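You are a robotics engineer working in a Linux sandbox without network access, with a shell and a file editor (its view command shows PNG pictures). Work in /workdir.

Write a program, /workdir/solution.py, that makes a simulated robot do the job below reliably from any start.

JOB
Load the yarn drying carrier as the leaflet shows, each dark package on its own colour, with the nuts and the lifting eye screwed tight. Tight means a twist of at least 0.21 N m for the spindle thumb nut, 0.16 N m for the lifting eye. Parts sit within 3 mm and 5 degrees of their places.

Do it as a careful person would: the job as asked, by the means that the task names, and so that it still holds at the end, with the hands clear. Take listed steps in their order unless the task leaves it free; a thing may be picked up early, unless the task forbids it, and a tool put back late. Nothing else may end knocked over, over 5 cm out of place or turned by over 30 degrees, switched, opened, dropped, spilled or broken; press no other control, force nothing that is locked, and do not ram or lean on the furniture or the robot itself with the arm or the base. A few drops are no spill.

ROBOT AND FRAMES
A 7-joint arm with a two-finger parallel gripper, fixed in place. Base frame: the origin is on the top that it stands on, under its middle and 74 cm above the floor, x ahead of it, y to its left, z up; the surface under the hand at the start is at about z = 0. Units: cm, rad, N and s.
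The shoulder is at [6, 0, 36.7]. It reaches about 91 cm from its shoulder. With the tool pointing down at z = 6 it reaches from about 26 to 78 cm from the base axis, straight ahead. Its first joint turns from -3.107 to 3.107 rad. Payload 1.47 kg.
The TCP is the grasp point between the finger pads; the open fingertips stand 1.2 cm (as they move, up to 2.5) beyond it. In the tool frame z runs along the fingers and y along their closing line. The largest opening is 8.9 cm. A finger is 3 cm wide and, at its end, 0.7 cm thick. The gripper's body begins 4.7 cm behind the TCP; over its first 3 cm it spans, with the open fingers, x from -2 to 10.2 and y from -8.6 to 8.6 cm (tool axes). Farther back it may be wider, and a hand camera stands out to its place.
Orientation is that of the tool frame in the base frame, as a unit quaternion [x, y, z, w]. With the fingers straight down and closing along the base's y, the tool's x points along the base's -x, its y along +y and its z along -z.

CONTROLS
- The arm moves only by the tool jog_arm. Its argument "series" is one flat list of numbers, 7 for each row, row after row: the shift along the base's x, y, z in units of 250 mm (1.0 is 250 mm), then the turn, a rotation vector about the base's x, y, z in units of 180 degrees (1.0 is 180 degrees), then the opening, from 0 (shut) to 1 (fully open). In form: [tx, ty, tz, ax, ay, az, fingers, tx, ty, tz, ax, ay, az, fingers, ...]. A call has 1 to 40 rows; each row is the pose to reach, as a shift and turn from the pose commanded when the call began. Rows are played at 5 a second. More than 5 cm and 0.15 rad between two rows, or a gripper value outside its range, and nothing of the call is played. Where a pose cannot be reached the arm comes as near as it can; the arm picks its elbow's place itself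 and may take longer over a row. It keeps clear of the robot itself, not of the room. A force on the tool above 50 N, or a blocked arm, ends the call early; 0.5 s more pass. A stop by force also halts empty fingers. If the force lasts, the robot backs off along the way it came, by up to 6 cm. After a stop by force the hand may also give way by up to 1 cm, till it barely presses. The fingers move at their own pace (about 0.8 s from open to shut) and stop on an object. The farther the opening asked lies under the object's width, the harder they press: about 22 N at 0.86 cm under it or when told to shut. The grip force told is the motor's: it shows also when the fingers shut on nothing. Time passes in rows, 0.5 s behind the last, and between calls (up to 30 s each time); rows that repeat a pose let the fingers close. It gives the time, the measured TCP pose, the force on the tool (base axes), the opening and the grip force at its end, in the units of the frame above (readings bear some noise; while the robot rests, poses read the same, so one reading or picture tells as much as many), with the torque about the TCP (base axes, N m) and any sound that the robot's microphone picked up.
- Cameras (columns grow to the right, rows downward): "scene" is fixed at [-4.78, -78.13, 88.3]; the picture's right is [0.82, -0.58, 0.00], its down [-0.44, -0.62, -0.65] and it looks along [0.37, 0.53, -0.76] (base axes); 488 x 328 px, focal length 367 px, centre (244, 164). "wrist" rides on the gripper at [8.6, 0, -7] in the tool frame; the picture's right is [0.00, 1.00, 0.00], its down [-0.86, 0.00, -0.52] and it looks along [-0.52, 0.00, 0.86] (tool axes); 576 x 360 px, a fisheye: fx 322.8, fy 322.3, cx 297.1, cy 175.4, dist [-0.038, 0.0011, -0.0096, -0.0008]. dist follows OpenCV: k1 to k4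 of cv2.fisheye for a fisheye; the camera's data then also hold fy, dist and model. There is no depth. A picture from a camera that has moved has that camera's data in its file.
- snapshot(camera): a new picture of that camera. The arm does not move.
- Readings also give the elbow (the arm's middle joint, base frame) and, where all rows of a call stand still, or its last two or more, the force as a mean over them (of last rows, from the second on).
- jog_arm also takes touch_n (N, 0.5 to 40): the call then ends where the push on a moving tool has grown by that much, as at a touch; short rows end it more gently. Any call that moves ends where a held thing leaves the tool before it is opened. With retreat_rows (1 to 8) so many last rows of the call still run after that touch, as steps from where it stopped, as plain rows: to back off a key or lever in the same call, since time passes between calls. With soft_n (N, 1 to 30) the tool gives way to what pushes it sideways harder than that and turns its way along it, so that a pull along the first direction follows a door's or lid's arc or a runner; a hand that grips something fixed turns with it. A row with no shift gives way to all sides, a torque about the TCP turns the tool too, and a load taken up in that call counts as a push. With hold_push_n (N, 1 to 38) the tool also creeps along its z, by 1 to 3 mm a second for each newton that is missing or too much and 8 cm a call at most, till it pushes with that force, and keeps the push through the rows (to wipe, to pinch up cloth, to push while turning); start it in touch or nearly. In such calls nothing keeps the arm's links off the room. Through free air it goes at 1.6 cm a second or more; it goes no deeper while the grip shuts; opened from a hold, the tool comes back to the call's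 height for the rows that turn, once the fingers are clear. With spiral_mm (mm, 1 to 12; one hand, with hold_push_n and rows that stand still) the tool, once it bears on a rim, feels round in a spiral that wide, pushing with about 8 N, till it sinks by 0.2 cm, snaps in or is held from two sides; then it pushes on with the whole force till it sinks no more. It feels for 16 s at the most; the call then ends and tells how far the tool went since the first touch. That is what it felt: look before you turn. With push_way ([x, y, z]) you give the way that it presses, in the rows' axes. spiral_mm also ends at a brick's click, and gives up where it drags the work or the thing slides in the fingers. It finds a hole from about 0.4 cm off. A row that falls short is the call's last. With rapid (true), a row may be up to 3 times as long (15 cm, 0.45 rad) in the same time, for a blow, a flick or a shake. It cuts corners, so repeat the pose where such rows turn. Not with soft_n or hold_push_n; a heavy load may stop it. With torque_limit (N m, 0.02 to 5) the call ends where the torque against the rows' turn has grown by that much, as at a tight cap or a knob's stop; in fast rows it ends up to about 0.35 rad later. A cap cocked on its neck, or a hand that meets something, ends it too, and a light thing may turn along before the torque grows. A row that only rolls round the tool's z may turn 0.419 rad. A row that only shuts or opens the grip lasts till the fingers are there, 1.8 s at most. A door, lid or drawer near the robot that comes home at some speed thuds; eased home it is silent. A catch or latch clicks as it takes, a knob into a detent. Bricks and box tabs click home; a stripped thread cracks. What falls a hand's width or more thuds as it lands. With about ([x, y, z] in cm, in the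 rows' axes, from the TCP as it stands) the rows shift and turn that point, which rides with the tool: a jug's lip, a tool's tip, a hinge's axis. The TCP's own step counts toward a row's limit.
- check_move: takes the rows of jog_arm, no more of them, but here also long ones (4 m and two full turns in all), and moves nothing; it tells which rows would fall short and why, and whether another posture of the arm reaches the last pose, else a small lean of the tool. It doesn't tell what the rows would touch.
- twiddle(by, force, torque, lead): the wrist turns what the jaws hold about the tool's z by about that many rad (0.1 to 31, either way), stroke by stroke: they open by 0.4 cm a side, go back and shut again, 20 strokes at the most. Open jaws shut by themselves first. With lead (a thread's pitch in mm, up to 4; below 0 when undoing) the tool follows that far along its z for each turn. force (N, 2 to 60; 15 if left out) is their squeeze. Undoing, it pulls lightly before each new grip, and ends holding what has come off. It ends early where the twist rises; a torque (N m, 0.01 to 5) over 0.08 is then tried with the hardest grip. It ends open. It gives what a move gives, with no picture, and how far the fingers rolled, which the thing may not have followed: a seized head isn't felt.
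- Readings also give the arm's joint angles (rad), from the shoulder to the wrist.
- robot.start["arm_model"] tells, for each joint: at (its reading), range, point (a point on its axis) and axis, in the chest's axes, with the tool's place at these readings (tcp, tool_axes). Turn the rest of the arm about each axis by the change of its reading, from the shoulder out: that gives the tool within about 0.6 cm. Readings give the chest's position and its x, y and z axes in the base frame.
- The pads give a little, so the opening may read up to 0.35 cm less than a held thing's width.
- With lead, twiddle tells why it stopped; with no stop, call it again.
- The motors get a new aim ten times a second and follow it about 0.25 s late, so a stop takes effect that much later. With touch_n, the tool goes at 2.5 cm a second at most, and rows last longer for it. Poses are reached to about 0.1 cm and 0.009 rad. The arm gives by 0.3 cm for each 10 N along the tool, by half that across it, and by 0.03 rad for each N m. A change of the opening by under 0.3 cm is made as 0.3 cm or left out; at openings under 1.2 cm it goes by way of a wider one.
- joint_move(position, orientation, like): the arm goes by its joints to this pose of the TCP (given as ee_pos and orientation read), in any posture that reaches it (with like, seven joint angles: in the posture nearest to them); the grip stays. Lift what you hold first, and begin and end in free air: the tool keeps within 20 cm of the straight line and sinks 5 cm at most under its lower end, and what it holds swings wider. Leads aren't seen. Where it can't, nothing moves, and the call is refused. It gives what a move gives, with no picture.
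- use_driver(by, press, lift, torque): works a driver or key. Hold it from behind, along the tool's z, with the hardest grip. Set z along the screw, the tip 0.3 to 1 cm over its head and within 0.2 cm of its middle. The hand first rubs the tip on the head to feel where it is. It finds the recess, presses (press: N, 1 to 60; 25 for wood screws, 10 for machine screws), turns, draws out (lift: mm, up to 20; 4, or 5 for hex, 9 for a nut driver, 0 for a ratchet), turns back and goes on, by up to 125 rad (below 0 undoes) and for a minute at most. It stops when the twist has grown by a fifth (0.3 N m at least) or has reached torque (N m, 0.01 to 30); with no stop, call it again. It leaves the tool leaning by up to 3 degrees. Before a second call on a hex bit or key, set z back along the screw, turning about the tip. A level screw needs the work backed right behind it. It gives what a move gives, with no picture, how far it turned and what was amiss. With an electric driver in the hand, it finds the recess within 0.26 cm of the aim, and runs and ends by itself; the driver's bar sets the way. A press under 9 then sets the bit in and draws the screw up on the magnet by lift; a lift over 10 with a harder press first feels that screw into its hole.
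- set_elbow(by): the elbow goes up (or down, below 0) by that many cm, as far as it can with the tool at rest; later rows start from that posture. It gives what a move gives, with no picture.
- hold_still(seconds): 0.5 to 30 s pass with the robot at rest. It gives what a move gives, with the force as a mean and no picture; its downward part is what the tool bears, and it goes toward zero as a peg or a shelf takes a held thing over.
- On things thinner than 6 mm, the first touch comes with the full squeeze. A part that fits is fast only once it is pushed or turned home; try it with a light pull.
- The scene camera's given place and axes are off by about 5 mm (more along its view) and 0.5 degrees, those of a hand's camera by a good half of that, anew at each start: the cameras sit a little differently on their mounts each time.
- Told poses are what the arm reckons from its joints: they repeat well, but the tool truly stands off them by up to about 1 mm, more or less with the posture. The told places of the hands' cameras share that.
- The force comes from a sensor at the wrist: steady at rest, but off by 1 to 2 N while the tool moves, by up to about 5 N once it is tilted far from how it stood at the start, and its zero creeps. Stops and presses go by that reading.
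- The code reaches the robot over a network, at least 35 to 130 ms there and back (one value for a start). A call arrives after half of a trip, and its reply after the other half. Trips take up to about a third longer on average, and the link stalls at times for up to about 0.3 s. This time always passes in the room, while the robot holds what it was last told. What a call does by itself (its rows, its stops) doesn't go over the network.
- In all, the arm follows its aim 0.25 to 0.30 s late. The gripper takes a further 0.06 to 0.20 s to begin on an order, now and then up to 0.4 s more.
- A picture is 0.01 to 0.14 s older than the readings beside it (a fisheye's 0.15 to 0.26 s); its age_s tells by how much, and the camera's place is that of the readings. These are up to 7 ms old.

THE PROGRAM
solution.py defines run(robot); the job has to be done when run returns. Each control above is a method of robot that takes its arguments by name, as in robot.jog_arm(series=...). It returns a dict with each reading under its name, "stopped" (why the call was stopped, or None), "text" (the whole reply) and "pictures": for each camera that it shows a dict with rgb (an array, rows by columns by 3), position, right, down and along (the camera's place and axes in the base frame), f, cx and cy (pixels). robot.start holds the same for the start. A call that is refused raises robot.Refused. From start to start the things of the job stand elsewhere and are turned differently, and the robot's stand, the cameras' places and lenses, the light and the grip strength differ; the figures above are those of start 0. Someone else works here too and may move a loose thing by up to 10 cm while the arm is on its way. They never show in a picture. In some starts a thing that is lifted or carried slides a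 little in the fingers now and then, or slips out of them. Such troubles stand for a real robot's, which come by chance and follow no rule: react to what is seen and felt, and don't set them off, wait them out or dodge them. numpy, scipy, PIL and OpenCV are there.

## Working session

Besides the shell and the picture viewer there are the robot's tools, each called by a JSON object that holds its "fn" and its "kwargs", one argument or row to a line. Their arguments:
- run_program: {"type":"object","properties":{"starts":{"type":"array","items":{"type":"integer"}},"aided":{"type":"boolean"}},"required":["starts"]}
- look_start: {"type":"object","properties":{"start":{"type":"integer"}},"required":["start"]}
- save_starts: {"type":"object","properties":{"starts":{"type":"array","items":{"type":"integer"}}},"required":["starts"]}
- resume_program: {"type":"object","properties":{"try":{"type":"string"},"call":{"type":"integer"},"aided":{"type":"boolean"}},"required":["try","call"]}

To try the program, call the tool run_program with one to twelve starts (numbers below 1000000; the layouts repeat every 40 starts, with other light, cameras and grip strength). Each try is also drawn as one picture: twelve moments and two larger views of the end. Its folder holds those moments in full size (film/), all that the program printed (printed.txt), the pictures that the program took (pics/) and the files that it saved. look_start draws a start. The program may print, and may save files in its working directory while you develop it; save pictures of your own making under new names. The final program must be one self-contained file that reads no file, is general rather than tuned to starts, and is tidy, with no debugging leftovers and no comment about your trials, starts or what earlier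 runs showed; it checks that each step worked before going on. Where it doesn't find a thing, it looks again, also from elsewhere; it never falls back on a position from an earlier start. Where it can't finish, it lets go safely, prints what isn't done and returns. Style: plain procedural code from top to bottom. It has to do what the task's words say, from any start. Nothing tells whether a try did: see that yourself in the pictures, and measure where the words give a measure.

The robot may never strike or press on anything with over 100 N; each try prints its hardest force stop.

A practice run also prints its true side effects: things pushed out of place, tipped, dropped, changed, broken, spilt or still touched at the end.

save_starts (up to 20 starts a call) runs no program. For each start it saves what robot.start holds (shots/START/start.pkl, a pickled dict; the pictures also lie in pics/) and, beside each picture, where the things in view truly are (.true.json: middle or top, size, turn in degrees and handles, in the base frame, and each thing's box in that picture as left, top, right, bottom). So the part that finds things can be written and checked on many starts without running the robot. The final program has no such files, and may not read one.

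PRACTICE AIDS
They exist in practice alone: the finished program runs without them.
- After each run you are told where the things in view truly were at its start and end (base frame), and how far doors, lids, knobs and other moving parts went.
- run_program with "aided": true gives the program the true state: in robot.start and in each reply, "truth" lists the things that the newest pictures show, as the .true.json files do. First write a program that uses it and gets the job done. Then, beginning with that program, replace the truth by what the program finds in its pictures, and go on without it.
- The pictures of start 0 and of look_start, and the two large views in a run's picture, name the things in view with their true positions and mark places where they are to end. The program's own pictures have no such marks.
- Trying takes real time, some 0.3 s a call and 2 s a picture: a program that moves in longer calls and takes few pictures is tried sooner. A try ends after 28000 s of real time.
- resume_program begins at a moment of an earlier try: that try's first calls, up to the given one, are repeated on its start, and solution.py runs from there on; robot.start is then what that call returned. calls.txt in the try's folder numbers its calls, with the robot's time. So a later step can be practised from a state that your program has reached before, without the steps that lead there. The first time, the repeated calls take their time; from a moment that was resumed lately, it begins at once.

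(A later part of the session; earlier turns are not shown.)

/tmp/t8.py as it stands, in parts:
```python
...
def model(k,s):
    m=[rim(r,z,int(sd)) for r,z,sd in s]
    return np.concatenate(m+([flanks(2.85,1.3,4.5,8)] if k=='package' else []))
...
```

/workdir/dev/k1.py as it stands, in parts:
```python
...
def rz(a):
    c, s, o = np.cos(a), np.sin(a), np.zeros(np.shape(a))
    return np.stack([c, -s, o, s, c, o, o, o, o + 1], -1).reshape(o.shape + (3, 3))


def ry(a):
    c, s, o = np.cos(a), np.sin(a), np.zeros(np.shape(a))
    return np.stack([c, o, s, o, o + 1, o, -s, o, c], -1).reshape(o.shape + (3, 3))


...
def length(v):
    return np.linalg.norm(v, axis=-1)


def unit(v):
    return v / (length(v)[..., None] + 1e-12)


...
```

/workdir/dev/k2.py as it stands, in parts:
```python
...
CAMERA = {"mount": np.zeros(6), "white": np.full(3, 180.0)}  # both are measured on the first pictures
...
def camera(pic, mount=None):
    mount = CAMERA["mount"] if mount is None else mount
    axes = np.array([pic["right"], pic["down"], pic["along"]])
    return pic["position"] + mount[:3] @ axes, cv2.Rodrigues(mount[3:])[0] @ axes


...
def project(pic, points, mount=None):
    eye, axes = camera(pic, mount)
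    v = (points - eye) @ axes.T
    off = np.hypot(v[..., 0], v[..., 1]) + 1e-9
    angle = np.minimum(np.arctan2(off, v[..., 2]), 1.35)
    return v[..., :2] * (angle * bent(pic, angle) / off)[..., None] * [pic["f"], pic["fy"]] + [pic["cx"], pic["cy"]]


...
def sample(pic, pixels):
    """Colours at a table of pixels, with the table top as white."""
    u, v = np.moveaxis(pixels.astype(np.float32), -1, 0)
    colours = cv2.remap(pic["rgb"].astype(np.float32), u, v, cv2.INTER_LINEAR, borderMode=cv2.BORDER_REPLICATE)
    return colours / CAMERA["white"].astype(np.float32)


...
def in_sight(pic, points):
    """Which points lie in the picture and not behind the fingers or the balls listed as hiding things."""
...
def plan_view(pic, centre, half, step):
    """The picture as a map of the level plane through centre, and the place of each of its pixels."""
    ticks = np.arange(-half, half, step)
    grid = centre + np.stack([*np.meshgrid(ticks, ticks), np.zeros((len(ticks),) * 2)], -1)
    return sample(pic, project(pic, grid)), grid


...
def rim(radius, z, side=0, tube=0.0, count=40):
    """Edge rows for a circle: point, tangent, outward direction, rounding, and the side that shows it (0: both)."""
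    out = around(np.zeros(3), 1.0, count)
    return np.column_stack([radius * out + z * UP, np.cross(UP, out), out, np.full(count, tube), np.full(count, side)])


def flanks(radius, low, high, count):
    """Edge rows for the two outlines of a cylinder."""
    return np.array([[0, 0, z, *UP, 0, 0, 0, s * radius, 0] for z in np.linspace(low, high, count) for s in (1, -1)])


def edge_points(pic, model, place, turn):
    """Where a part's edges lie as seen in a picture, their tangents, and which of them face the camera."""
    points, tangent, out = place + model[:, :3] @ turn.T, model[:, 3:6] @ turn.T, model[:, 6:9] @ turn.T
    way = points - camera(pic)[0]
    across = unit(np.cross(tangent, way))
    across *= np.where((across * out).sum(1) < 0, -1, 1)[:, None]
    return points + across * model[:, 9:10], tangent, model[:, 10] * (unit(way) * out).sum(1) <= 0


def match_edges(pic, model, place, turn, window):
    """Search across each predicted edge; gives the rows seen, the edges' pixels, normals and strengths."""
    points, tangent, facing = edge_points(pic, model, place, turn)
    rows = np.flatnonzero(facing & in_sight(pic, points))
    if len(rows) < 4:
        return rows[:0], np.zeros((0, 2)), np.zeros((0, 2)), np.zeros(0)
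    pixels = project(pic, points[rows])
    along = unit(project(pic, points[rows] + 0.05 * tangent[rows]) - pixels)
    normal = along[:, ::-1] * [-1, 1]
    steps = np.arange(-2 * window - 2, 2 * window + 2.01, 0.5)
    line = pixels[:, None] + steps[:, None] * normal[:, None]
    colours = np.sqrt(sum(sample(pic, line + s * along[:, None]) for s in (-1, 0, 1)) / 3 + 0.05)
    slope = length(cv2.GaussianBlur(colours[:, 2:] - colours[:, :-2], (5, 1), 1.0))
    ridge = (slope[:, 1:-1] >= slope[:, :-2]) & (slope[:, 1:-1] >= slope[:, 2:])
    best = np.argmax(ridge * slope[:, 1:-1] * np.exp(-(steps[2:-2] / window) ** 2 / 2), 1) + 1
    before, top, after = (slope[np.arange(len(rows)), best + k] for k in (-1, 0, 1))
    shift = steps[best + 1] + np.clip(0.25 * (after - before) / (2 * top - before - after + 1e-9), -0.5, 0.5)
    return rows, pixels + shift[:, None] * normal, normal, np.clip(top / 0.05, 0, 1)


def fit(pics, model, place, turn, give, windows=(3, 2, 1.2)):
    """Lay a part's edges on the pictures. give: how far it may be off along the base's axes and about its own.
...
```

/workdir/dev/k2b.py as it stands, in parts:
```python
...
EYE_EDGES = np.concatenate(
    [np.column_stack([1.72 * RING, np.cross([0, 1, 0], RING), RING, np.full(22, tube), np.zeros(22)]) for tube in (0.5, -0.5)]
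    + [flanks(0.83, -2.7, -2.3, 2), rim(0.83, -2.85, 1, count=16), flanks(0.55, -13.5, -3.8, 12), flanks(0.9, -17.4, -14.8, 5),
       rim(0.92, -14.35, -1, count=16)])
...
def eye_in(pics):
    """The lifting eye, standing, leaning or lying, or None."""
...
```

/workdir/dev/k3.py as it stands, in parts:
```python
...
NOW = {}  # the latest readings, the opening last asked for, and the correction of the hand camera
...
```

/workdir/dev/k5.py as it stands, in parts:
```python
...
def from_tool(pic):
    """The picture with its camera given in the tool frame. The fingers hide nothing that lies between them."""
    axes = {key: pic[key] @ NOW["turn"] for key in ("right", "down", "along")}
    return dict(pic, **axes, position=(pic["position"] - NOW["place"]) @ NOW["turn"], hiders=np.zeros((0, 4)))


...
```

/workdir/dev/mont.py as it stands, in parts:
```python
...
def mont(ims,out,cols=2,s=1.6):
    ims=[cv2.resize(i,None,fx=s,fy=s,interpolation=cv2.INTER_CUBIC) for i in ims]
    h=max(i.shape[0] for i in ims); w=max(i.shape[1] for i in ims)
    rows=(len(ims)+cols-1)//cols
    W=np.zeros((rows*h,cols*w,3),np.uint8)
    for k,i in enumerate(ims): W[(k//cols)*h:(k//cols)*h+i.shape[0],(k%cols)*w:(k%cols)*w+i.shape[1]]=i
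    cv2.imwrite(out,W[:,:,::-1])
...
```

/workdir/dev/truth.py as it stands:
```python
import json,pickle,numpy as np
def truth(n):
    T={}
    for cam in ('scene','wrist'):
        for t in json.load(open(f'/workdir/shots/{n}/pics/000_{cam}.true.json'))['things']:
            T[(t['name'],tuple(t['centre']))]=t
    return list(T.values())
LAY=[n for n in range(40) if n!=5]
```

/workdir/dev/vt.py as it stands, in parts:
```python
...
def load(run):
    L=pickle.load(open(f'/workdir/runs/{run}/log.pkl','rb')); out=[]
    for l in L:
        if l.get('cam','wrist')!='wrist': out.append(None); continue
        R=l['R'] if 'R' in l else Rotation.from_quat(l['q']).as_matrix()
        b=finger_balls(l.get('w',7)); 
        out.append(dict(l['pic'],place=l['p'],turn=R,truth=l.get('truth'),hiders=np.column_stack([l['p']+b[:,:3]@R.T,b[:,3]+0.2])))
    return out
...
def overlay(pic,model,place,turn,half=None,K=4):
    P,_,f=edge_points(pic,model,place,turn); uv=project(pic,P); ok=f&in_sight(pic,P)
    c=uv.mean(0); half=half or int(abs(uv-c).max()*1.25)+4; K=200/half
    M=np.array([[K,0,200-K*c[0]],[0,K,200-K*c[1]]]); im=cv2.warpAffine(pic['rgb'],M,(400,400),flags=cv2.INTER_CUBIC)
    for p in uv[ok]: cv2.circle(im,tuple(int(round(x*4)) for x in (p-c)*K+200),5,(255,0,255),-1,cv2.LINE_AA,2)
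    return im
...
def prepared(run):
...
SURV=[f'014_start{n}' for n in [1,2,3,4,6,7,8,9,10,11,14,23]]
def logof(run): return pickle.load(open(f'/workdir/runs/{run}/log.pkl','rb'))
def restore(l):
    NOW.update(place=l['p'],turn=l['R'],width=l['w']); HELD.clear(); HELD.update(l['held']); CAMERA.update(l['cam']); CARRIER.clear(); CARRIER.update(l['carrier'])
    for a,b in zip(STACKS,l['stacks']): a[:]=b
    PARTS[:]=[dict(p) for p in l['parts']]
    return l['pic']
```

```bash
cd /workdir; cut -c1-260 runs/016_start4/trace.txt | head -120; python3 - <<'E'
import pickle,numpy as np
np.set_printoptions(precision=2,suppress=True,linewidth=200)
R=pickle.load(open('runs/016_start2/moves.pkl','rb'))
print(len(R),sum(r[2] for r in R))
for a,g,ok,ok2,after in R:
    if not ok or abs(after-g).max()>0.1: print(ok,ok2,a,g,'after',after)
print('ok max dq',sorted([round(abs(g-a).max(),1) for a,g,ok,_,_ in R if ok]))
E
```

```text
 > survey  t=1
  snap 0 [ 21.98 -39.34  34.54]
  snap 1 [ 44.4  -18.16  34.52]
  snap 2 [46.53 12.54 34.58]
  snap 3 [27.48 36.57 34.59]
  snap 4 [29.5  35.42 34.56]
  snap 5 [47.21 10.22 34.55]
  snap 6 [ 43.25 -20.33  34.54]
  snap 7 [ 19.73 -40.23  34.51]
  < fit_carrier  = ([24.33 22.52 -0.  ], z[-0. -0.  1.], 0.78)
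  < fit_carrier  = ([24.33 22.53 -0.  ], z[-0.  0.  1.], 0.78)
  < fit_carrier  = ([24.6  22.37 -0.  ], z[-0. -0.  1.], 0.33)
  < find_carrier  = True
  < missing  = ['green', 'blue', 'red', 'spacer', 'spacer', 'spacer', 'yellow', 'white', 'pink', 'plate', 'plate', 'plate', 'nut', 'nut', 'nut', 'eye']
  < missing  = ['green', 'blue', 'red', 'spacer', 'spacer', 'yellow', 'white', 'pink', 'plate', 'plate', 'plate', 'nut', 'nut', 'nut', 'eye']
  < missing  = ['green', 'blue', 'red', 'spacer', 'yellow', 'white', 'pink', 'plate', 'plate', 'plate', 'nut', 'nut', 'nut', 'eye']
  < missing  = ['green', 'blue', 'red', 'yellow', 'white', 'pink', 'plate', 'plate', 'plate', 'nut', 'nut', 'nut', 'eye']
  < missing  = ['green', 'blue', 'red', 'yellow', 'white', 'pink', 'plate', 'plate', 'plate', 'nut', 'nut', 'eye']
  < missing  = ['green', 'blue', 'red', 'yellow', 'white', 'pink', 'plate', 'plate', 'nut', 'nut', 'eye']
  < missing  = ['green', 'blue', 'red', 'yellow', 'white', 'pink', 'plate', 'nut', 'nut', 'eye']
  < missing  = ['green', 'blue', 'red', 'yellow', 'white', 'pink', 'nut', 'nut', 'eye']
  < missing  = ['green', 'blue', 'red', 'yellow', 'white', 'nut', 'nut', 'eye']
  < missing  = ['green', 'blue', 'red', 'white', 'nut', 'nut', 'eye']
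  < missing  = ['green', 'blue', 'red', 'white', 'nut', 'eye']
  < missing  = ['green', 'blue', 'white', 'nut', 'eye']
  < missing  = ['blue', 'white', 'nut', 'eye']
  < missing  = ['blue', 'white', 'eye']
  < missing  = ['blue', 'eye']
  < missing  = ['eye']
  < missing  = ['eye']
  < missing  = ['eye']
  < eye_in  = {eye [33.2  50.84 18.37]}
  snap 8 [ 28.73 -16.44  34.56]
  snap 9 [33.97  1.08 34.53]
  snap 10 [36.14 43.74 34.53]
  snap 11 [19.7  51.35 34.51]
  < missing  = ['green', 'blue', 'red', 'spacer', 'spacer', 'spacer', 'yellow', 'white', 'pink', 'plate', 'plate', 'plate', 'nut', 'nut', 'nut', 'eye']
  < missing  = ['green', 'blue', 'red', 'spacer', 'spacer', 'yellow', 'white', 'pink', 'plate', 'plate', 'plate', 'nut', 'nut', 'nut', 'eye']
  < missing  = ['green', 'blue', 'red', 'spacer', 'yellow', 'white', 'pink', 'plate', 'plate', 'plate', 'nut', 'nut', 'nut', 'eye']
  < missing  = ['green', 'blue', 'red', 'yellow', 'white', 'pink', 'plate', 'plate', 'plate', 'nut', 'nut', 'nut', 'eye']
  < missing  = ['green', 'blue', 'red', 'yellow', 'white', 'pink', 'plate', 'plate', 'plate', 'nut', 'nut', 'eye']
  < missing  = ['green', 'blue', 'red', 'yellow', 'white', 'plate', 'plate', 'plate', 'nut', 'nut', 'eye']
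  < missing  = ['green', 'blue', 'red', 'white', 'plate', 'plate', 'plate', 'nut', 'nut', 'eye']
  < missing  = ['green', 'blue', 'red', 'white', 'plate', 'plate', 'nut', 'nut', 'eye']
  < missing  = ['green', 'blue', 'red', 'white', 'plate', 'nut', 'nut', 'eye']
  < missing  = ['green', 'blue', 'red', 'white', 'nut', 'nut', 'eye']
  < missing  = ['green', 'blue', 'white', 'nut', 'nut', 'eye']
  < missing  = ['green', 'blue', 'nut', 'nut', 'eye']
  < missing  = ['blue', 'nut', 'nut', 'eye']
  < missing  = ['nut', 'nut', 'eye']
  < missing  = ['nut', 'eye']
  < missing  = ['eye']
  < missing  = ['eye']
  < missing  = ['eye']
  < missing  = ['eye']
  < eye_in  = {eye [33.25 50.94 18.23]}
  < missing  = []
 < survey  = True
 #41 joint_move  p [39.57 43.42 34.52] w 8.88 F [0.2, 0.5, 0.3] T [-0.11, -0.04, 0.06]   
 snap 12 [39.57 43.43 34.49]
 #44 joint_move  p [23.55 51.99 34.56] w 8.88 F [0.1, -0.1, 0.3] T [0.01, 0.05, 0.01]   
 snap 13 [23.57 51.98 34.55]
 < eye_in  = {eye [33.27 50.71 18.08]}
 > take_eye {eye [33.27 50.71 18.08]} t=88
  #47 joint_move  p [33.34 50.71 43.97] w 8.88 F [0.1, 0.1, 0.3] T [-0.03, 0.02, 0.01]   
  way 24 rank 0 cost 0.3 z[ 0.  0. -1.] x[-0.09 -1.   -0.  ] q[ 1.15  0.51 -0.09  1.77  0.06  0.87  2.7 ]
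  snap 14 [33.31 50.71 43.97]
  #50 jog_arm  p [33.27 50.82 25.8 ] w 3.48 F [0.2, 0.2, 0.5] T [-0.03, 0.02, 0.01]   
  snap 15 [33.24 50.71 25.8 ]
  eye [33.27 50.71 18.08] -> [33.18 51.06 17.64] [-0.01  0.01  1.  ] [-0.12 -0.99  0.01] 0.6325681168727687
  #53 jog_arm  p [33.17 51.13 21.38] w 3.48 F [0.4, 0.3, 0.4] T [-0.04, 0.05, 0.0]   
  #54 jog_arm {'touch_n': 5} p [33.19 51.04 18.23] w 3.48 F [0.3, 0.2, 0.2] T [-0.03, 0.03, 0.0]   
  < reach_down  = True
  snap 16 [33.2  51.05 18.26]
  #57 jog_arm  p [33.2  51.05 18.26] w 1.59 F [0.3, 0.2, 0.3] T [-0.02, 0.06, 0.0]   
  #58 jog_arm  p [33.22 51.03 21.78] w 1.59 F [0.2, 0.2, -2.0] T [-0.04, 0.04, 0.0]   
  snap 17 [33.21 51.03 21.77]
     eye fit [-0.01  0.    0.62] [ 0.  0. -1.] -> [0.09 0.15 0.25] [-0.    0.01 -1.  ] [0.02 1.   0.01] 0.6131481422076901
  #61 jog_arm  p [33.24 50.64 44.01] w 1.59 F [0.4, 0.2, -1.7] T [-0.03, 0.06, 0.01]   
 < take_eye  = True
 > set_eye  t=106
  #62 joint_move  p [24.34 22.53 43.98] w 1.59 F [0.2, 0.3, -1.9] T [-0.05, 0.04, 0.0]   
  way 141 rank 0 cost 0.5 z[ 0. -0. -1.] x[ 1. -0.  0.] q[ 0.91 -0.47 -0.03  2.81 -0.02  0.81  0.9 ]
  #63 jog_arm  p [24.37 22.58 39.43] w 1.59 F [0.1, 0.2, -2.0] T [-0.04, 0.02, 0.0]   
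  snap 18 [24.36 22.56 39.41]
     eye fit [-0.01  0.    0.62] [ 0.  0. -1.] -> [0.24 0.08 0.38] [ 0.03 -0.01 -1.  ] [-0.03  1.   -0.01] 0.47423456348447535
  #66 jog_arm  p [24.37 22.51 24.93] w 1.55 F [0.3, 0.2, -1.8] T [-0.05, 0.05, 0.0]   
  snap 19 [24.34 22.51 24.94]
     eye fit [-0.01  0.    0.62] [ 0.  0. -1.] -> [0.07 0.14 0.16] [ 0.06  0.02 -1.  ] [0.   1.   0.02] 0.5884226968542318
  < fit_carrier  = ([24.32 22.48 -0.  ], z[-0. -0.  1.], 0.66)
  #69 jog_arm  p [24.31 22.5  23.4 ] w 1.55 F [0.0, 0.4, -1.7] T [-0.06, 0.0, 0.0]   
  #70 jog_arm {'touch_n': 3} p [24.27 22.56 21.73] w 1.55 F [-1.8, 3.4, -2.2] T [0.03, 0.06, 0.0] STOP stopped in row 11: the force on the tool changed by as much as was asked; the commanded pose now lies on the r {'stopped in row 11': "the force on the tool c
  #71 jog_arm {'touch_n': 4.5} p [24.27 22.57 21.73] w 1.55 F [-2.0, 3.6, -2.4] T [0.01, 0.06, 0.0] STOP stopped in row 3: the force on the tool changed by as much as was asked; the commanded pose now lies on the ro {'stopped in row 3': "the force on the tool 
  #72 jog_arm {'touch_n': 6} p [24.28 22.56 21.73] w 1.55 F [-2.6, 3.2, -1.7] T [0.01, 0.05, 0.01] STOP stopped in row 3: the force on the tool changed by as much as was asked; the commanded pose now lies on the ro {'stopped in row 3': "the force on the tool c
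  snap 20 [24.27 22.57 21.74]
  #75 jog_arm {'hold_push_n': 5, 'spiral_mm': 3, 'push_way': [0, 0, -1]} p [24.26 22.62 21.92] w 1.52 F [-3.5, 1.0, 5.1] T [-0.06, 0.11, -0.03]  {'the tool went since the first touch': [-0.03, 0.04, 0.17]} 
  foot [24.51 22.25  3.5 ]
  snap 21 [24.26 22.62 21.92]
 < set_eye  = None
 #78 jog_arm {'torque_limit': 0.25} p [24.44 22.64 21.88] w 1.52 F [1.9, 1.2, 3.7] T [-0.02, -0.01, 0.03]   
 (np.float64(2.104313129873885), False)
 #79 jog_arm  p [24.45 22.65 21.87] w 5.55 F [0.0, 0.2, 0.2] T [-0.04, -0.01, 0.0]   
 snap 22 [24.45 22.65 21.87]
 #82 jog_arm  p [24.33 22.55 21.59] w 5.55 F [0.1, 0.3, 0.6] T [-0.05, 0.01, 0.0]   
 #83 jog_arm  p [24.31 22.56 21.59] w 1.59 F [-1.6, 1.2, 0.5] T [-0.04, 0.0, 0.02]   
 #84 jog_arm {'torque_limit': 0.25} p [24.41 22.59 21.57] w 1.55 F [2.1, 1.7, 2.4] T [-0.01, -0.01, 0.04]   
 (np.float64(3.1460703178600404), False)
 #85 jog_arm  p [24.32 22.51 21.52] w 5.55 F [0.2, 0.2, 0.3] T [-0.04, 0.02, 0.01]   
 #86 jog_arm  p [24.32 22.53 21.5 ] w 5.55 F [0.2, 0.2, 0.2] T [-0.04, 0.04, 0.01]   
 #87 jog_arm  p [24.28 22.56 21.5 ] w 1.59 F [-2.1, 1.6, 0.2] T [-0.02, 0.05, 0.03]   
 #88 jog_arm {'torque_limit': 0.25} p [24.39 22.56 21.45] w 1.59 F [2.2, 2.2, 0.3] T [-0.06, -0.04, 0.03]   
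 (np.float64(3.1443265475693547), False)
 #89 jog_arm  p [24.31 22.52 21.45] w 5.51 F [0.3, 0.3, 0.3] T [-0.06, 0.03, 0.0]   
 #90 jog_arm  p [24.31 22.59 21.42] w 5.51 F [0.2, 0.1, 0.4] T [-0.01, 0.03, 0.0]   
 #91 jog_arm  p [24.3  22.58 21.49] w 1.55 F [-0.4, 0.9, 0.6] T [0.02, 0.11, 0.03]   
 #92 jog_arm {'torque_limit': 0.25} p [24.38 22.56 21.45] w 1.55 F [3.5, 3.1, 0.4] T [-0.16, -0.19, 0.03]   
 (np.float64(3.1470676083670934), False)
 #93 jog_arm  p [24.38 22.57 21.45] w 5.51 F [0.3, 0.2, 0.3] T [-0.04, 0.04, 0.0]   
 #94 jog_arm  p [24.33 22.58 21.39] w 5.51 F [0.0, 0.5, 0.3] T [-0.07, 0.0, 0.0]   
 #95 jog_arm  p [24.31 22.57 21.35] w 1.59 F [0.4, 0.3, 0.4] T [-0.07, 0.03, 0.02]   
41 41
True None [ 1.19 -0.43 -0.21  2.41 -0.09  1.16 -2.11] [ 1.37 -0.2  -0.85  2.14 -0.17  1.14  2.7 ] after [ 1.26 -0.18 -0.74  2.14 -0.14  1.14  2.68]
True None [ 2.12 -0.57 -1.09  2.21 -0.52  1.26 -1.34] [-1.67 -0.16  0.93  2.1   0.14  1.14 -2.9 ] after [-1.57 -0.14  0.84  2.1   0.11  1.13 -2.88]
ok max dq [np.float64(0.4), np.float64(0.6), np.float64(0.6), np.float64(0.6), np.float64(0.8), np.float64(1.2), np.float64(1.6), np.float64(1.6), np.float64(1.6), np.float64(1.6), np.float64(1.7), np.float64(1.7), np.float64(1.8), np.float64(1.9), np.float64(2.0), np.float64(2.0), np.float64(2.0), np.float64(2.0), np.float64(2.1), np.float64(2.1), np.float64(2.3), np.float64(2.4), np.float64(2.5), np.float64(2.7), np.float64(2.8), np.float64(2.8), np.float64(3.0), np.float64(3.0), np.float64(3.4), np.float64(3.6), np.float64(3.6), np.float64(3.6), np.float64(3.8), np.float64(3.8), np.float64(3.9), np.float64(4.2), np.float64(4.2), np.float64(4.6), np.float64(4.8), np.float64(4.8), np.float64(4.8)]
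```

View /workdir/runs/016_start4/film.png

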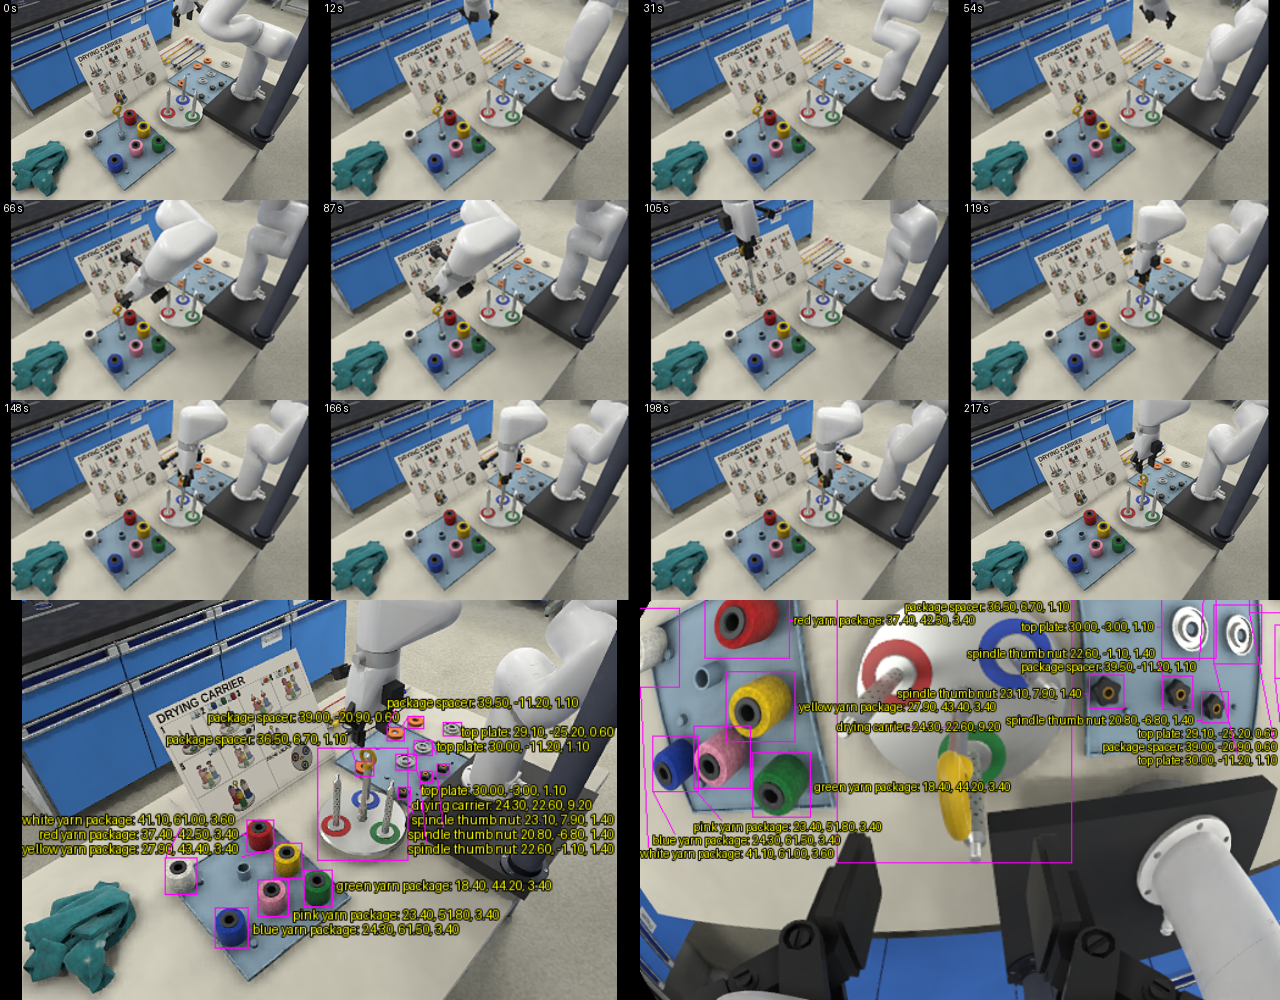

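```bash
cd /workdir; sed -n '120,200p' runs/016_start4/trace.txt | grep -v "w 5.5" | cut -c1-230; cat dev/mont.py; cat > dev/t1.py <<'E'
from vt import *
L=logof('016_start4')
ims=[L[i]['pic']['rgb'] for i in (15,16,17,18,19,20,21,22,len(L)-2)]
h,w=ims[0].shape[:2]
im=np.vstack([np.hstack(ims[i:i+3]) for i in (0,3,6)])
cv2.imwrite('/workdir/pics/a.png',im[...,::-1])
E
cd dev; python3 t1.py
```

```text
 #95 jog_arm  p [24.31 22.57 21.35] w 1.59 F [0.4, 0.3, 0.4] T [-0.07, 0.03, 0.02]   
 #96 jog_arm {'torque_limit': 0.25} p [24.39 22.56 21.32] w 1.59 F [2.6, 2.2, 0.3] T [-0.08, -0.2, 0.04]   
 (np.float64(3.146091838636555), False)
 #99 jog_arm  p [24.32 22.56 21.33] w 1.59 F [-1.1, 0.8, 0.5] T [-0.03, 0.07, 0.02]   
 #100 jog_arm {'torque_limit': 0.25} p [24.39 22.57 21.29] w 1.55 F [2.3, 2.8, 0.4] T [-0.03, -0.08, 0.04]   
 (np.float64(3.1488083727241527), False)
 snap 23 [24.32 22.48 21.27]
 #105 jog_arm  p [24.31 22.61 21.26] w 1.59 F [-0.5, 0.7, 0.3] T [-0.07, -0.01, 0.02]   
 #106 jog_arm {'torque_limit': 0.25} p [24.38 22.55 21.22] w 1.55 F [2.7, 2.5, 0.3] T [-0.08, -0.07, 0.03]   
 (np.float64(3.151513174336463), False)
 #109 jog_arm  p [24.3  22.61 21.23] w 1.55 F [0.2, 0.2, 0.3] T [-0.03, 0.07, 0.03]   
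 #110 jog_arm {'torque_limit': 0.25} p [24.38 22.57 21.2 ] w 1.55 F [2.8, 2.9, 0.2] T [-0.05, -0.07, 0.02]   
 (np.float64(3.1426303753075704), False)
 #113 jog_arm  p [24.28 22.55 21.11] w 1.59 F [0.2, 0.3, 0.2] T [-0.05, 0.08, 0.03]   
 #114 jog_arm {'torque_limit': 0.25} p [24.25 22.61 21.1 ] w 1.59 F [-2.4, 1.0, 1.0] T [0.0, 0.06, 0.07] STOP stopped in row 7: the torque grew by the amount asked; the commanded pose is now the measured one {'stopped in row 7': '
 (np.float64(1.166337401542592), True)
 snap 24 [24.25 22.61 21.1 ]
 snap 25 [24.27 22.59 28.11]
import sys,pickle,numpy as np,cv2
def mont(ims,out,cols=2,s=1.6):
    ims=[cv2.resize(i,None,fx=s,fy=s,interpolation=cv2.INTER_CUBIC) for i in ims]
    h=max(i.shape[0] for i in ims); w=max(i.shape[1] for i in ims)
    rows=(len(ims)+cols-1)//cols
    W=np.zeros((rows*h,cols*w,3),np.uint8)
    for k,i in enumerate(ims): W[(k//cols)*h:(k//cols)*h+i.shape[0],(k%cols)*w:(k%cols)*w+i.shape[1]]=i
    cv2.imwrite(out,W[:,:,::-1])
if __name__=='__main__':
    L=pickle.load(open(sys.argv[1]+'/log.pkl','rb'))
    idx=[int(x) for x in sys.argv[2].split(',')]
    mont([L[i]['pic']['rgb'] for i in idx],'/tmp/a.png',int(sys.argv[3]) if len(sys.argv)>3 else 2,float(sys.argv[4]) if len(sys.argv)>4 else 1.6)
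```

View /workdir/pics/a.png

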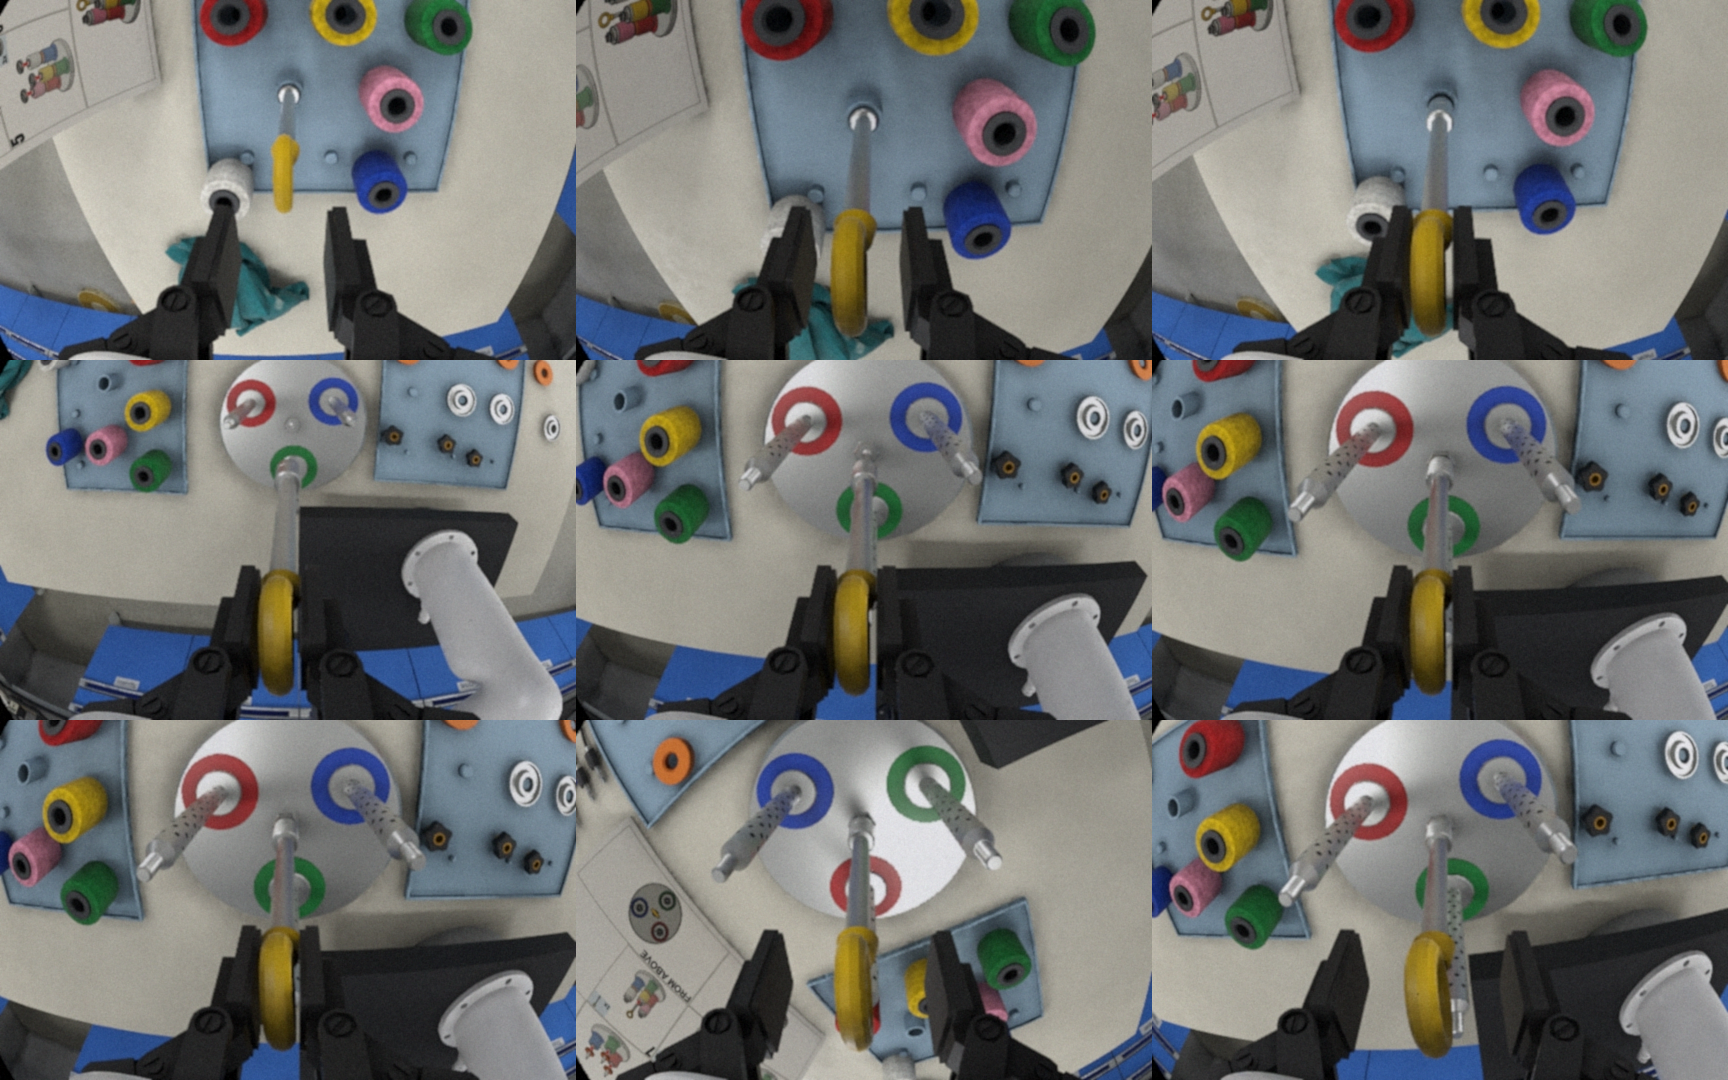

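```bash
cd /workdir; cat dev/truth.py; ls shots | wc -l; ls shots/7 shots/7/pics; python3 - <<'E'
import sys,json,glob; sys.path.insert(0,'dev')
import numpy as np
for n in range(40):
    T={}
    for f in glob.glob(f'shots/{n}/pics/*.true.json'):
        d=json.load(open(f)); d=d if isinstance(d,list) else d.get('things',d)
        for t in d: T[(t['name'],tuple(np.round(t['centre'],0)))]=t
    odd=[(t['name'][:14],t['centre'],t.get('tilt')) for t in T.values() if (t.get('tilt') or 0)>3 or t['foot_top_z'][0]>0.8]
    print(n,len(T),odd)
E
```

```text
import json,pickle,numpy as np
def truth(n):
    T={}
    for cam in ('scene','wrist'):
        for t in json.load(open(f'/workdir/shots/{n}/pics/000_{cam}.true.json'))['things']:
            T[(t['name'],tuple(t['centre']))]=t
    return list(T.values())
LAY=[n for n in range(40) if n!=5]
39
shots/7:
pics
start.pkl

shots/7/pics:
000_scene.json
000_scene.png
000_scene.true.json
000_wrist.json
000_wrist.png
000_wrist.true.json
0 16 []
1 16 []
2 16 []
3 16 []
4 16 []
5 0 []
6 16 []
7 16 [('white yarn pac', [41.5, 61.8, 3.7], 14), ('spindle thumb ', [32.5, -12.1, 1.4], 180)]
8 16 []
9 16 [('white yarn pac', [36.9, 25.1, 3.7], 81)]
10 16 []
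11 16 []
12 16 []
13 16 []
14 16 [('lifting eye', [51.4, 21.4, 1.4], 90)]
15 16 []
16 16 []
17 16 []
18 16 []
19 16 [('pink yarn pack', [21.0, 49.3, 3.9], 8)]
20 16 []
21 16 []
22 16 []
23 16 [('spindle thumb ', [25.3, -3.6, 1.8], 45)]
24 16 []
25 16 [('red yarn packa', [47.4, 45.5, 3.1], 10)]
26 16 []
27 16 []
28 16 []
29 16 []
30 16 []
31 16 []
32 16 []
33 16 []
34 16 []
35 16 []
36 16 [('spindle thumb ', [21.9, -11.5, 1.5], 8)]
37 16 []
38 16 []
39 16 []
```

```bash
cd /workdir/dev; cat > t1.py <<'E'
from vt import *
L=logof('016_start4')
ims=[]
for i in (16,17,18,19,20,22,23,24):
    pic=restore(L[i]); c=project(pic,NOW['place']+NOW['turn']@[0,0,16.8]); K=6
    M=np.array([[K,0,150-K*c[0]],[0,K,200-K*c[1]]]); ims.append(cv2.warpAffine(pic['rgb'],M,(300,400),flags=cv2.INTER_CUBIC))
mont(ims,'/workdir/pics/a.png',4,1)
print(CAMERA)
for i in (22,23,24,25):
    pic=restore(L[i]); x=NOW['turn'][:,0]
    r=fit([pic],EYE_EDGES[EYE_EDGES[:,2]>-4],np.array([24.32,22.5,21.0]),rz(np.arctan2(x[1],x[0])),[0.2,0.2,.5,0,0,.3],(8,5,3,2,1.5)); print(i,r[0],r[1][:,0],r[2])
E
python3 t1.py
```

```text
{'mount': array([ 0.75,  0.15, -0.36, -0.  ,  0.  ,  0.  ]), 'white': array([173., 170., 162.])}
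22 [24.01 22.21 21.42] [-0.53 -0.85  0.  ] 0.480427648787321
23 [24.31 22.71 21.13] [-0.44 -0.9   0.  ] 0.4774897751314717
24 [24.17 22.47 20.96] [ 1.  0. -0.] 0.626884409634819
25 [24.42 22.43 21.05] [1.   0.01 0.  ] 0.5461500571616389
```

View /workdir/pics/a.png

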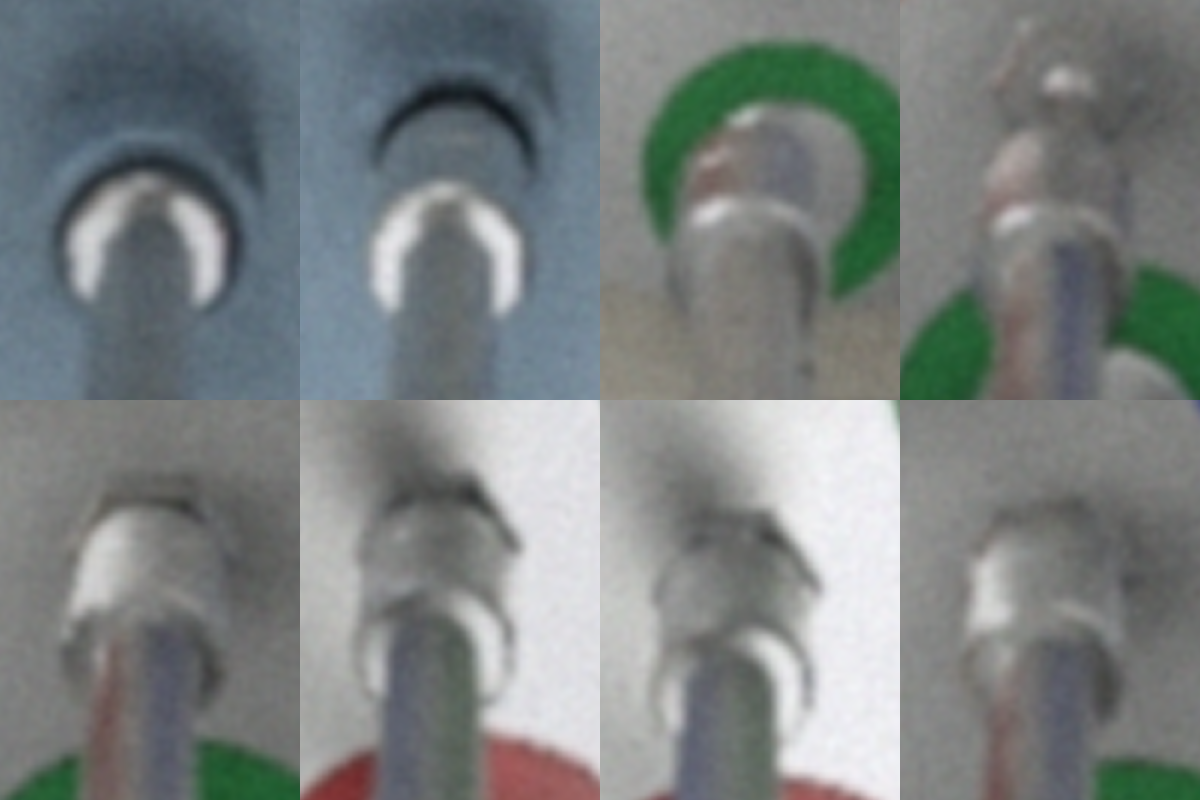

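```bash
cd /workdir/dev; cat > t1.py <<'E'
from vt import *
for run in SURV+['016_start4','016_start8','016_start10']:
    L=logof(run); n=[len(l.get('truth') or []) for l in L]
    e=[t for l in L for t in (l.get('truth') or []) if 'eye' in t['name']]
    print(run,min(n),max(n),len(e),e[-1] if e else '')
ims=[]
for run in ['014_start%d'%n for n in (1,2,6,7,8,9,11,14)]:
    pics,G=prepared(run); e=eye_in(pics); c=e['place']-7*e['turn'][:,2]; c[2]=1.2
    pic=min([p for p in pics if in_sight(p,np.array([e['place'],e['place']-17*e['turn'][:,2]])).all()] or pics,key=lambda p:length(camera(p)[0]-c))
    v,g=plan_view(pic,c,15,0.075); ims.append(np.clip(v*200,0,255).astype(np.uint8)); print(run,e['place'],e['turn'][:,2],e['turn'][:,0])
mont(ims,'/workdir/pics/a.png',4,1)
E
python3 t1.py
```

```text
014_start1 0 0 0 
014_start2 0 0 0 
014_start3 0 0 0 
014_start4 0 0 0 
014_start6 0 0 0 
014_start7 0 0 0 
014_start8 0 0 0 
014_start9 0 0 0 
014_start10 0 0 0 
014_start11 0 0 0 
014_start14 0 0 0 
014_start23 0 0 0 
016_start4 16 16 0 
016_start8 16 16 0 
016_start10 16 16 0 
014_start1 [39.3  49.09  0.81] [ 1.   -0.03  0.05] [ 0.03  1.   -0.09]
014_start2 [15.37 46.04  1.67] [-0.89  0.46 -0.01] [-0.45 -0.86  0.22]
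014_start6 [20.77 34.08  1.2 ] [-0.87 -0.48 -0.05] [ 0.46 -0.79 -0.4 ]
014_start7 [23.17 56.59  0.94] [-0.8   0.59  0.06] [-0.59 -0.8   0.09]
014_start8 [24.2  47.28  1.11] [-0.72  0.69 -0.05] [-0.66 -0.66  0.35]
014_start9 [35.23 28.73  3.1 ] [-0.68 -0.73  0.09] [ 0.55 -0.43  0.71]
014_start11 [51.05 55.2   0.81] [ 0.71  0.69 -0.14] [-0.67  0.73  0.13]
014_start14 [53.81 28.62  1.39] [ 0.32  0.95 -0.03] [-0.9   0.31  0.31]
```

View /workdir/pics/a.png

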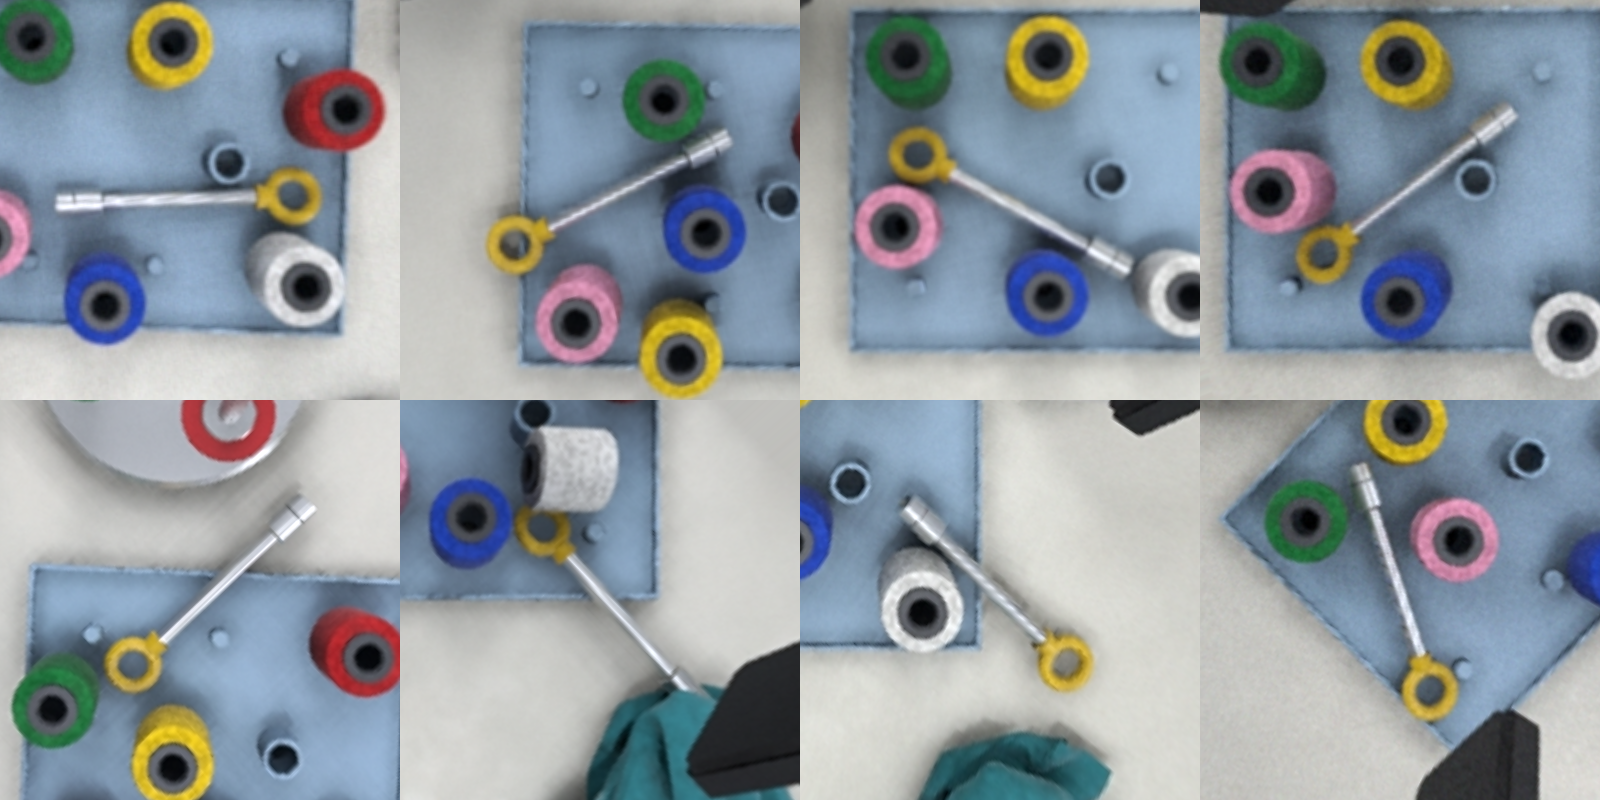

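```bash
cd /workdir/dev; python3 - <<'E'
s=open('k2.py').read()
old=s[s.index('def edge_points'):s.index('def match_edges')]
new='''def edge_points(pic, model, place, turn):
    """Where a part's edges lie as seen in a picture, their tangents, and which of them face the camera."""
    points, tangent, out = (model[:, i:i + 3] @ turn.swapaxes(-1, -2) for i in (0, 3, 6))
    way = place + points - camera(pic)[0]
    across = unit(np.cross(tangent, way))
    across *= np.where((across * out).sum(-1) < 0, -1, 1)[..., None]
    return place + points + across * model[:, 9:10], tangent, model[:, 10] * (way * out).sum(-1) <= 0


def edge_share(pic, model, places, turns, gap=1.0):
    """For each of many poses of a part, how much of its outline lies on edges in the picture."""
    points, tangent, facing = edge_points(pic, model, places[..., None, :], turns)
    pixels, seen = project(pic, points), facing & in_sight(pic, points)
    normal = gap * unit(project(pic, points + 0.05 * tangent) - pixels)[..., ::-1] * [-1, 1]
    step = length(np.sqrt(sample(pic, pixels + normal) + 0.05) - np.sqrt(sample(pic, pixels - normal) + 0.05))
    return (step / (step + 0.06) * seen).sum(1) / np.maximum(seen.sum(1), len(model) / 3)


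'''
open('k2.py','w').write(s.replace(old,new))
E
cat > t1.py <<'E'
from vt import *
L=logof('016_start4')
RE=EYE_EDGES[EYE_EDGES[:,2]>-3.2]
ROD=np.concatenate([flanks(0.58,-13,-4,6),flanks(0.9,-17.2,-14.8,3),rim(0.93,-14.35,1,count=24),rim(0.6,-14.3,1,count=16),rim(0.87,-17.8,1,count=16)])
ims=[]
for idx in ([17],[18],[19],[20],[17,18,19]):
    pics=[from_tool(restore(L[i])) for i in idx]
    place,turn,q=fit(pics,RE,np.array([0,0,.6]),ry(np.pi),[.3,.2,.3,.02,.05,.05],(8,5,3,2))
    sw=np.stack([*np.meshgrid(np.arange(-.06,.06,.005),np.arange(-.25,.25,.005))],-1).reshape(-1,2)
    turns=ry(np.pi)@Rotation.from_rotvec(np.c_[sw,0*sw[:,0]]).as_matrix()
    s=sum(edge_share(p,ROD,place,turns) for p in pics)/len(pics); k=s.argmax()
    feet=place-17.8*turns[:,:,2]; far=abs(feet[:,0]-feet[k,0])>.35
    print(idx,place,q,'foot',feet[k],s[k],'next',s[far].max(),feet[far][s[far].argmax()])
    ims.append(overlay(pics[0],ROD[12:],place,turns[k],half=35))
mont(ims,'/workdir/pics/a.png',5,.8)
E
python3 t1.py
```

```text
[17] [0.15 0.16 0.19] 0.6681060268016317 foot [ 0.06 -0.02 17.99] 0.6974541863729787 next 0.6177759170532227 [ 1.84  0.16 17.91]
[18] [0.01 0.12 0.27] 0.6526489112989978 foot [ 0.01 -0.06 18.07] 0.5975712620934774 next 0.5627381584861062 [ 1.35  0.39 18.02]
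[19] [0.08 0.13 0.19] 0.6663531491969087 foot [-0.19 -0.05 17.99] 0.5222759690395621 next 0.4904869252985174 [-0.54  0.22 17.98]
[20] [-0.04  0.08  0.33] 0.6416587585252368 foot [-0.12 -0.09 18.13] 0.5795275665992914 next 0.5099534121426669 [ 0.32  0.08 18.12]
[17, 18, 19] [0.18 0.15 0.14] 0.6398335449082078 foot [-0.   -0.03 17.94] 0.5790489050937085 next 0.5201102025581129 [ 0.35  0.23 17.94]
```

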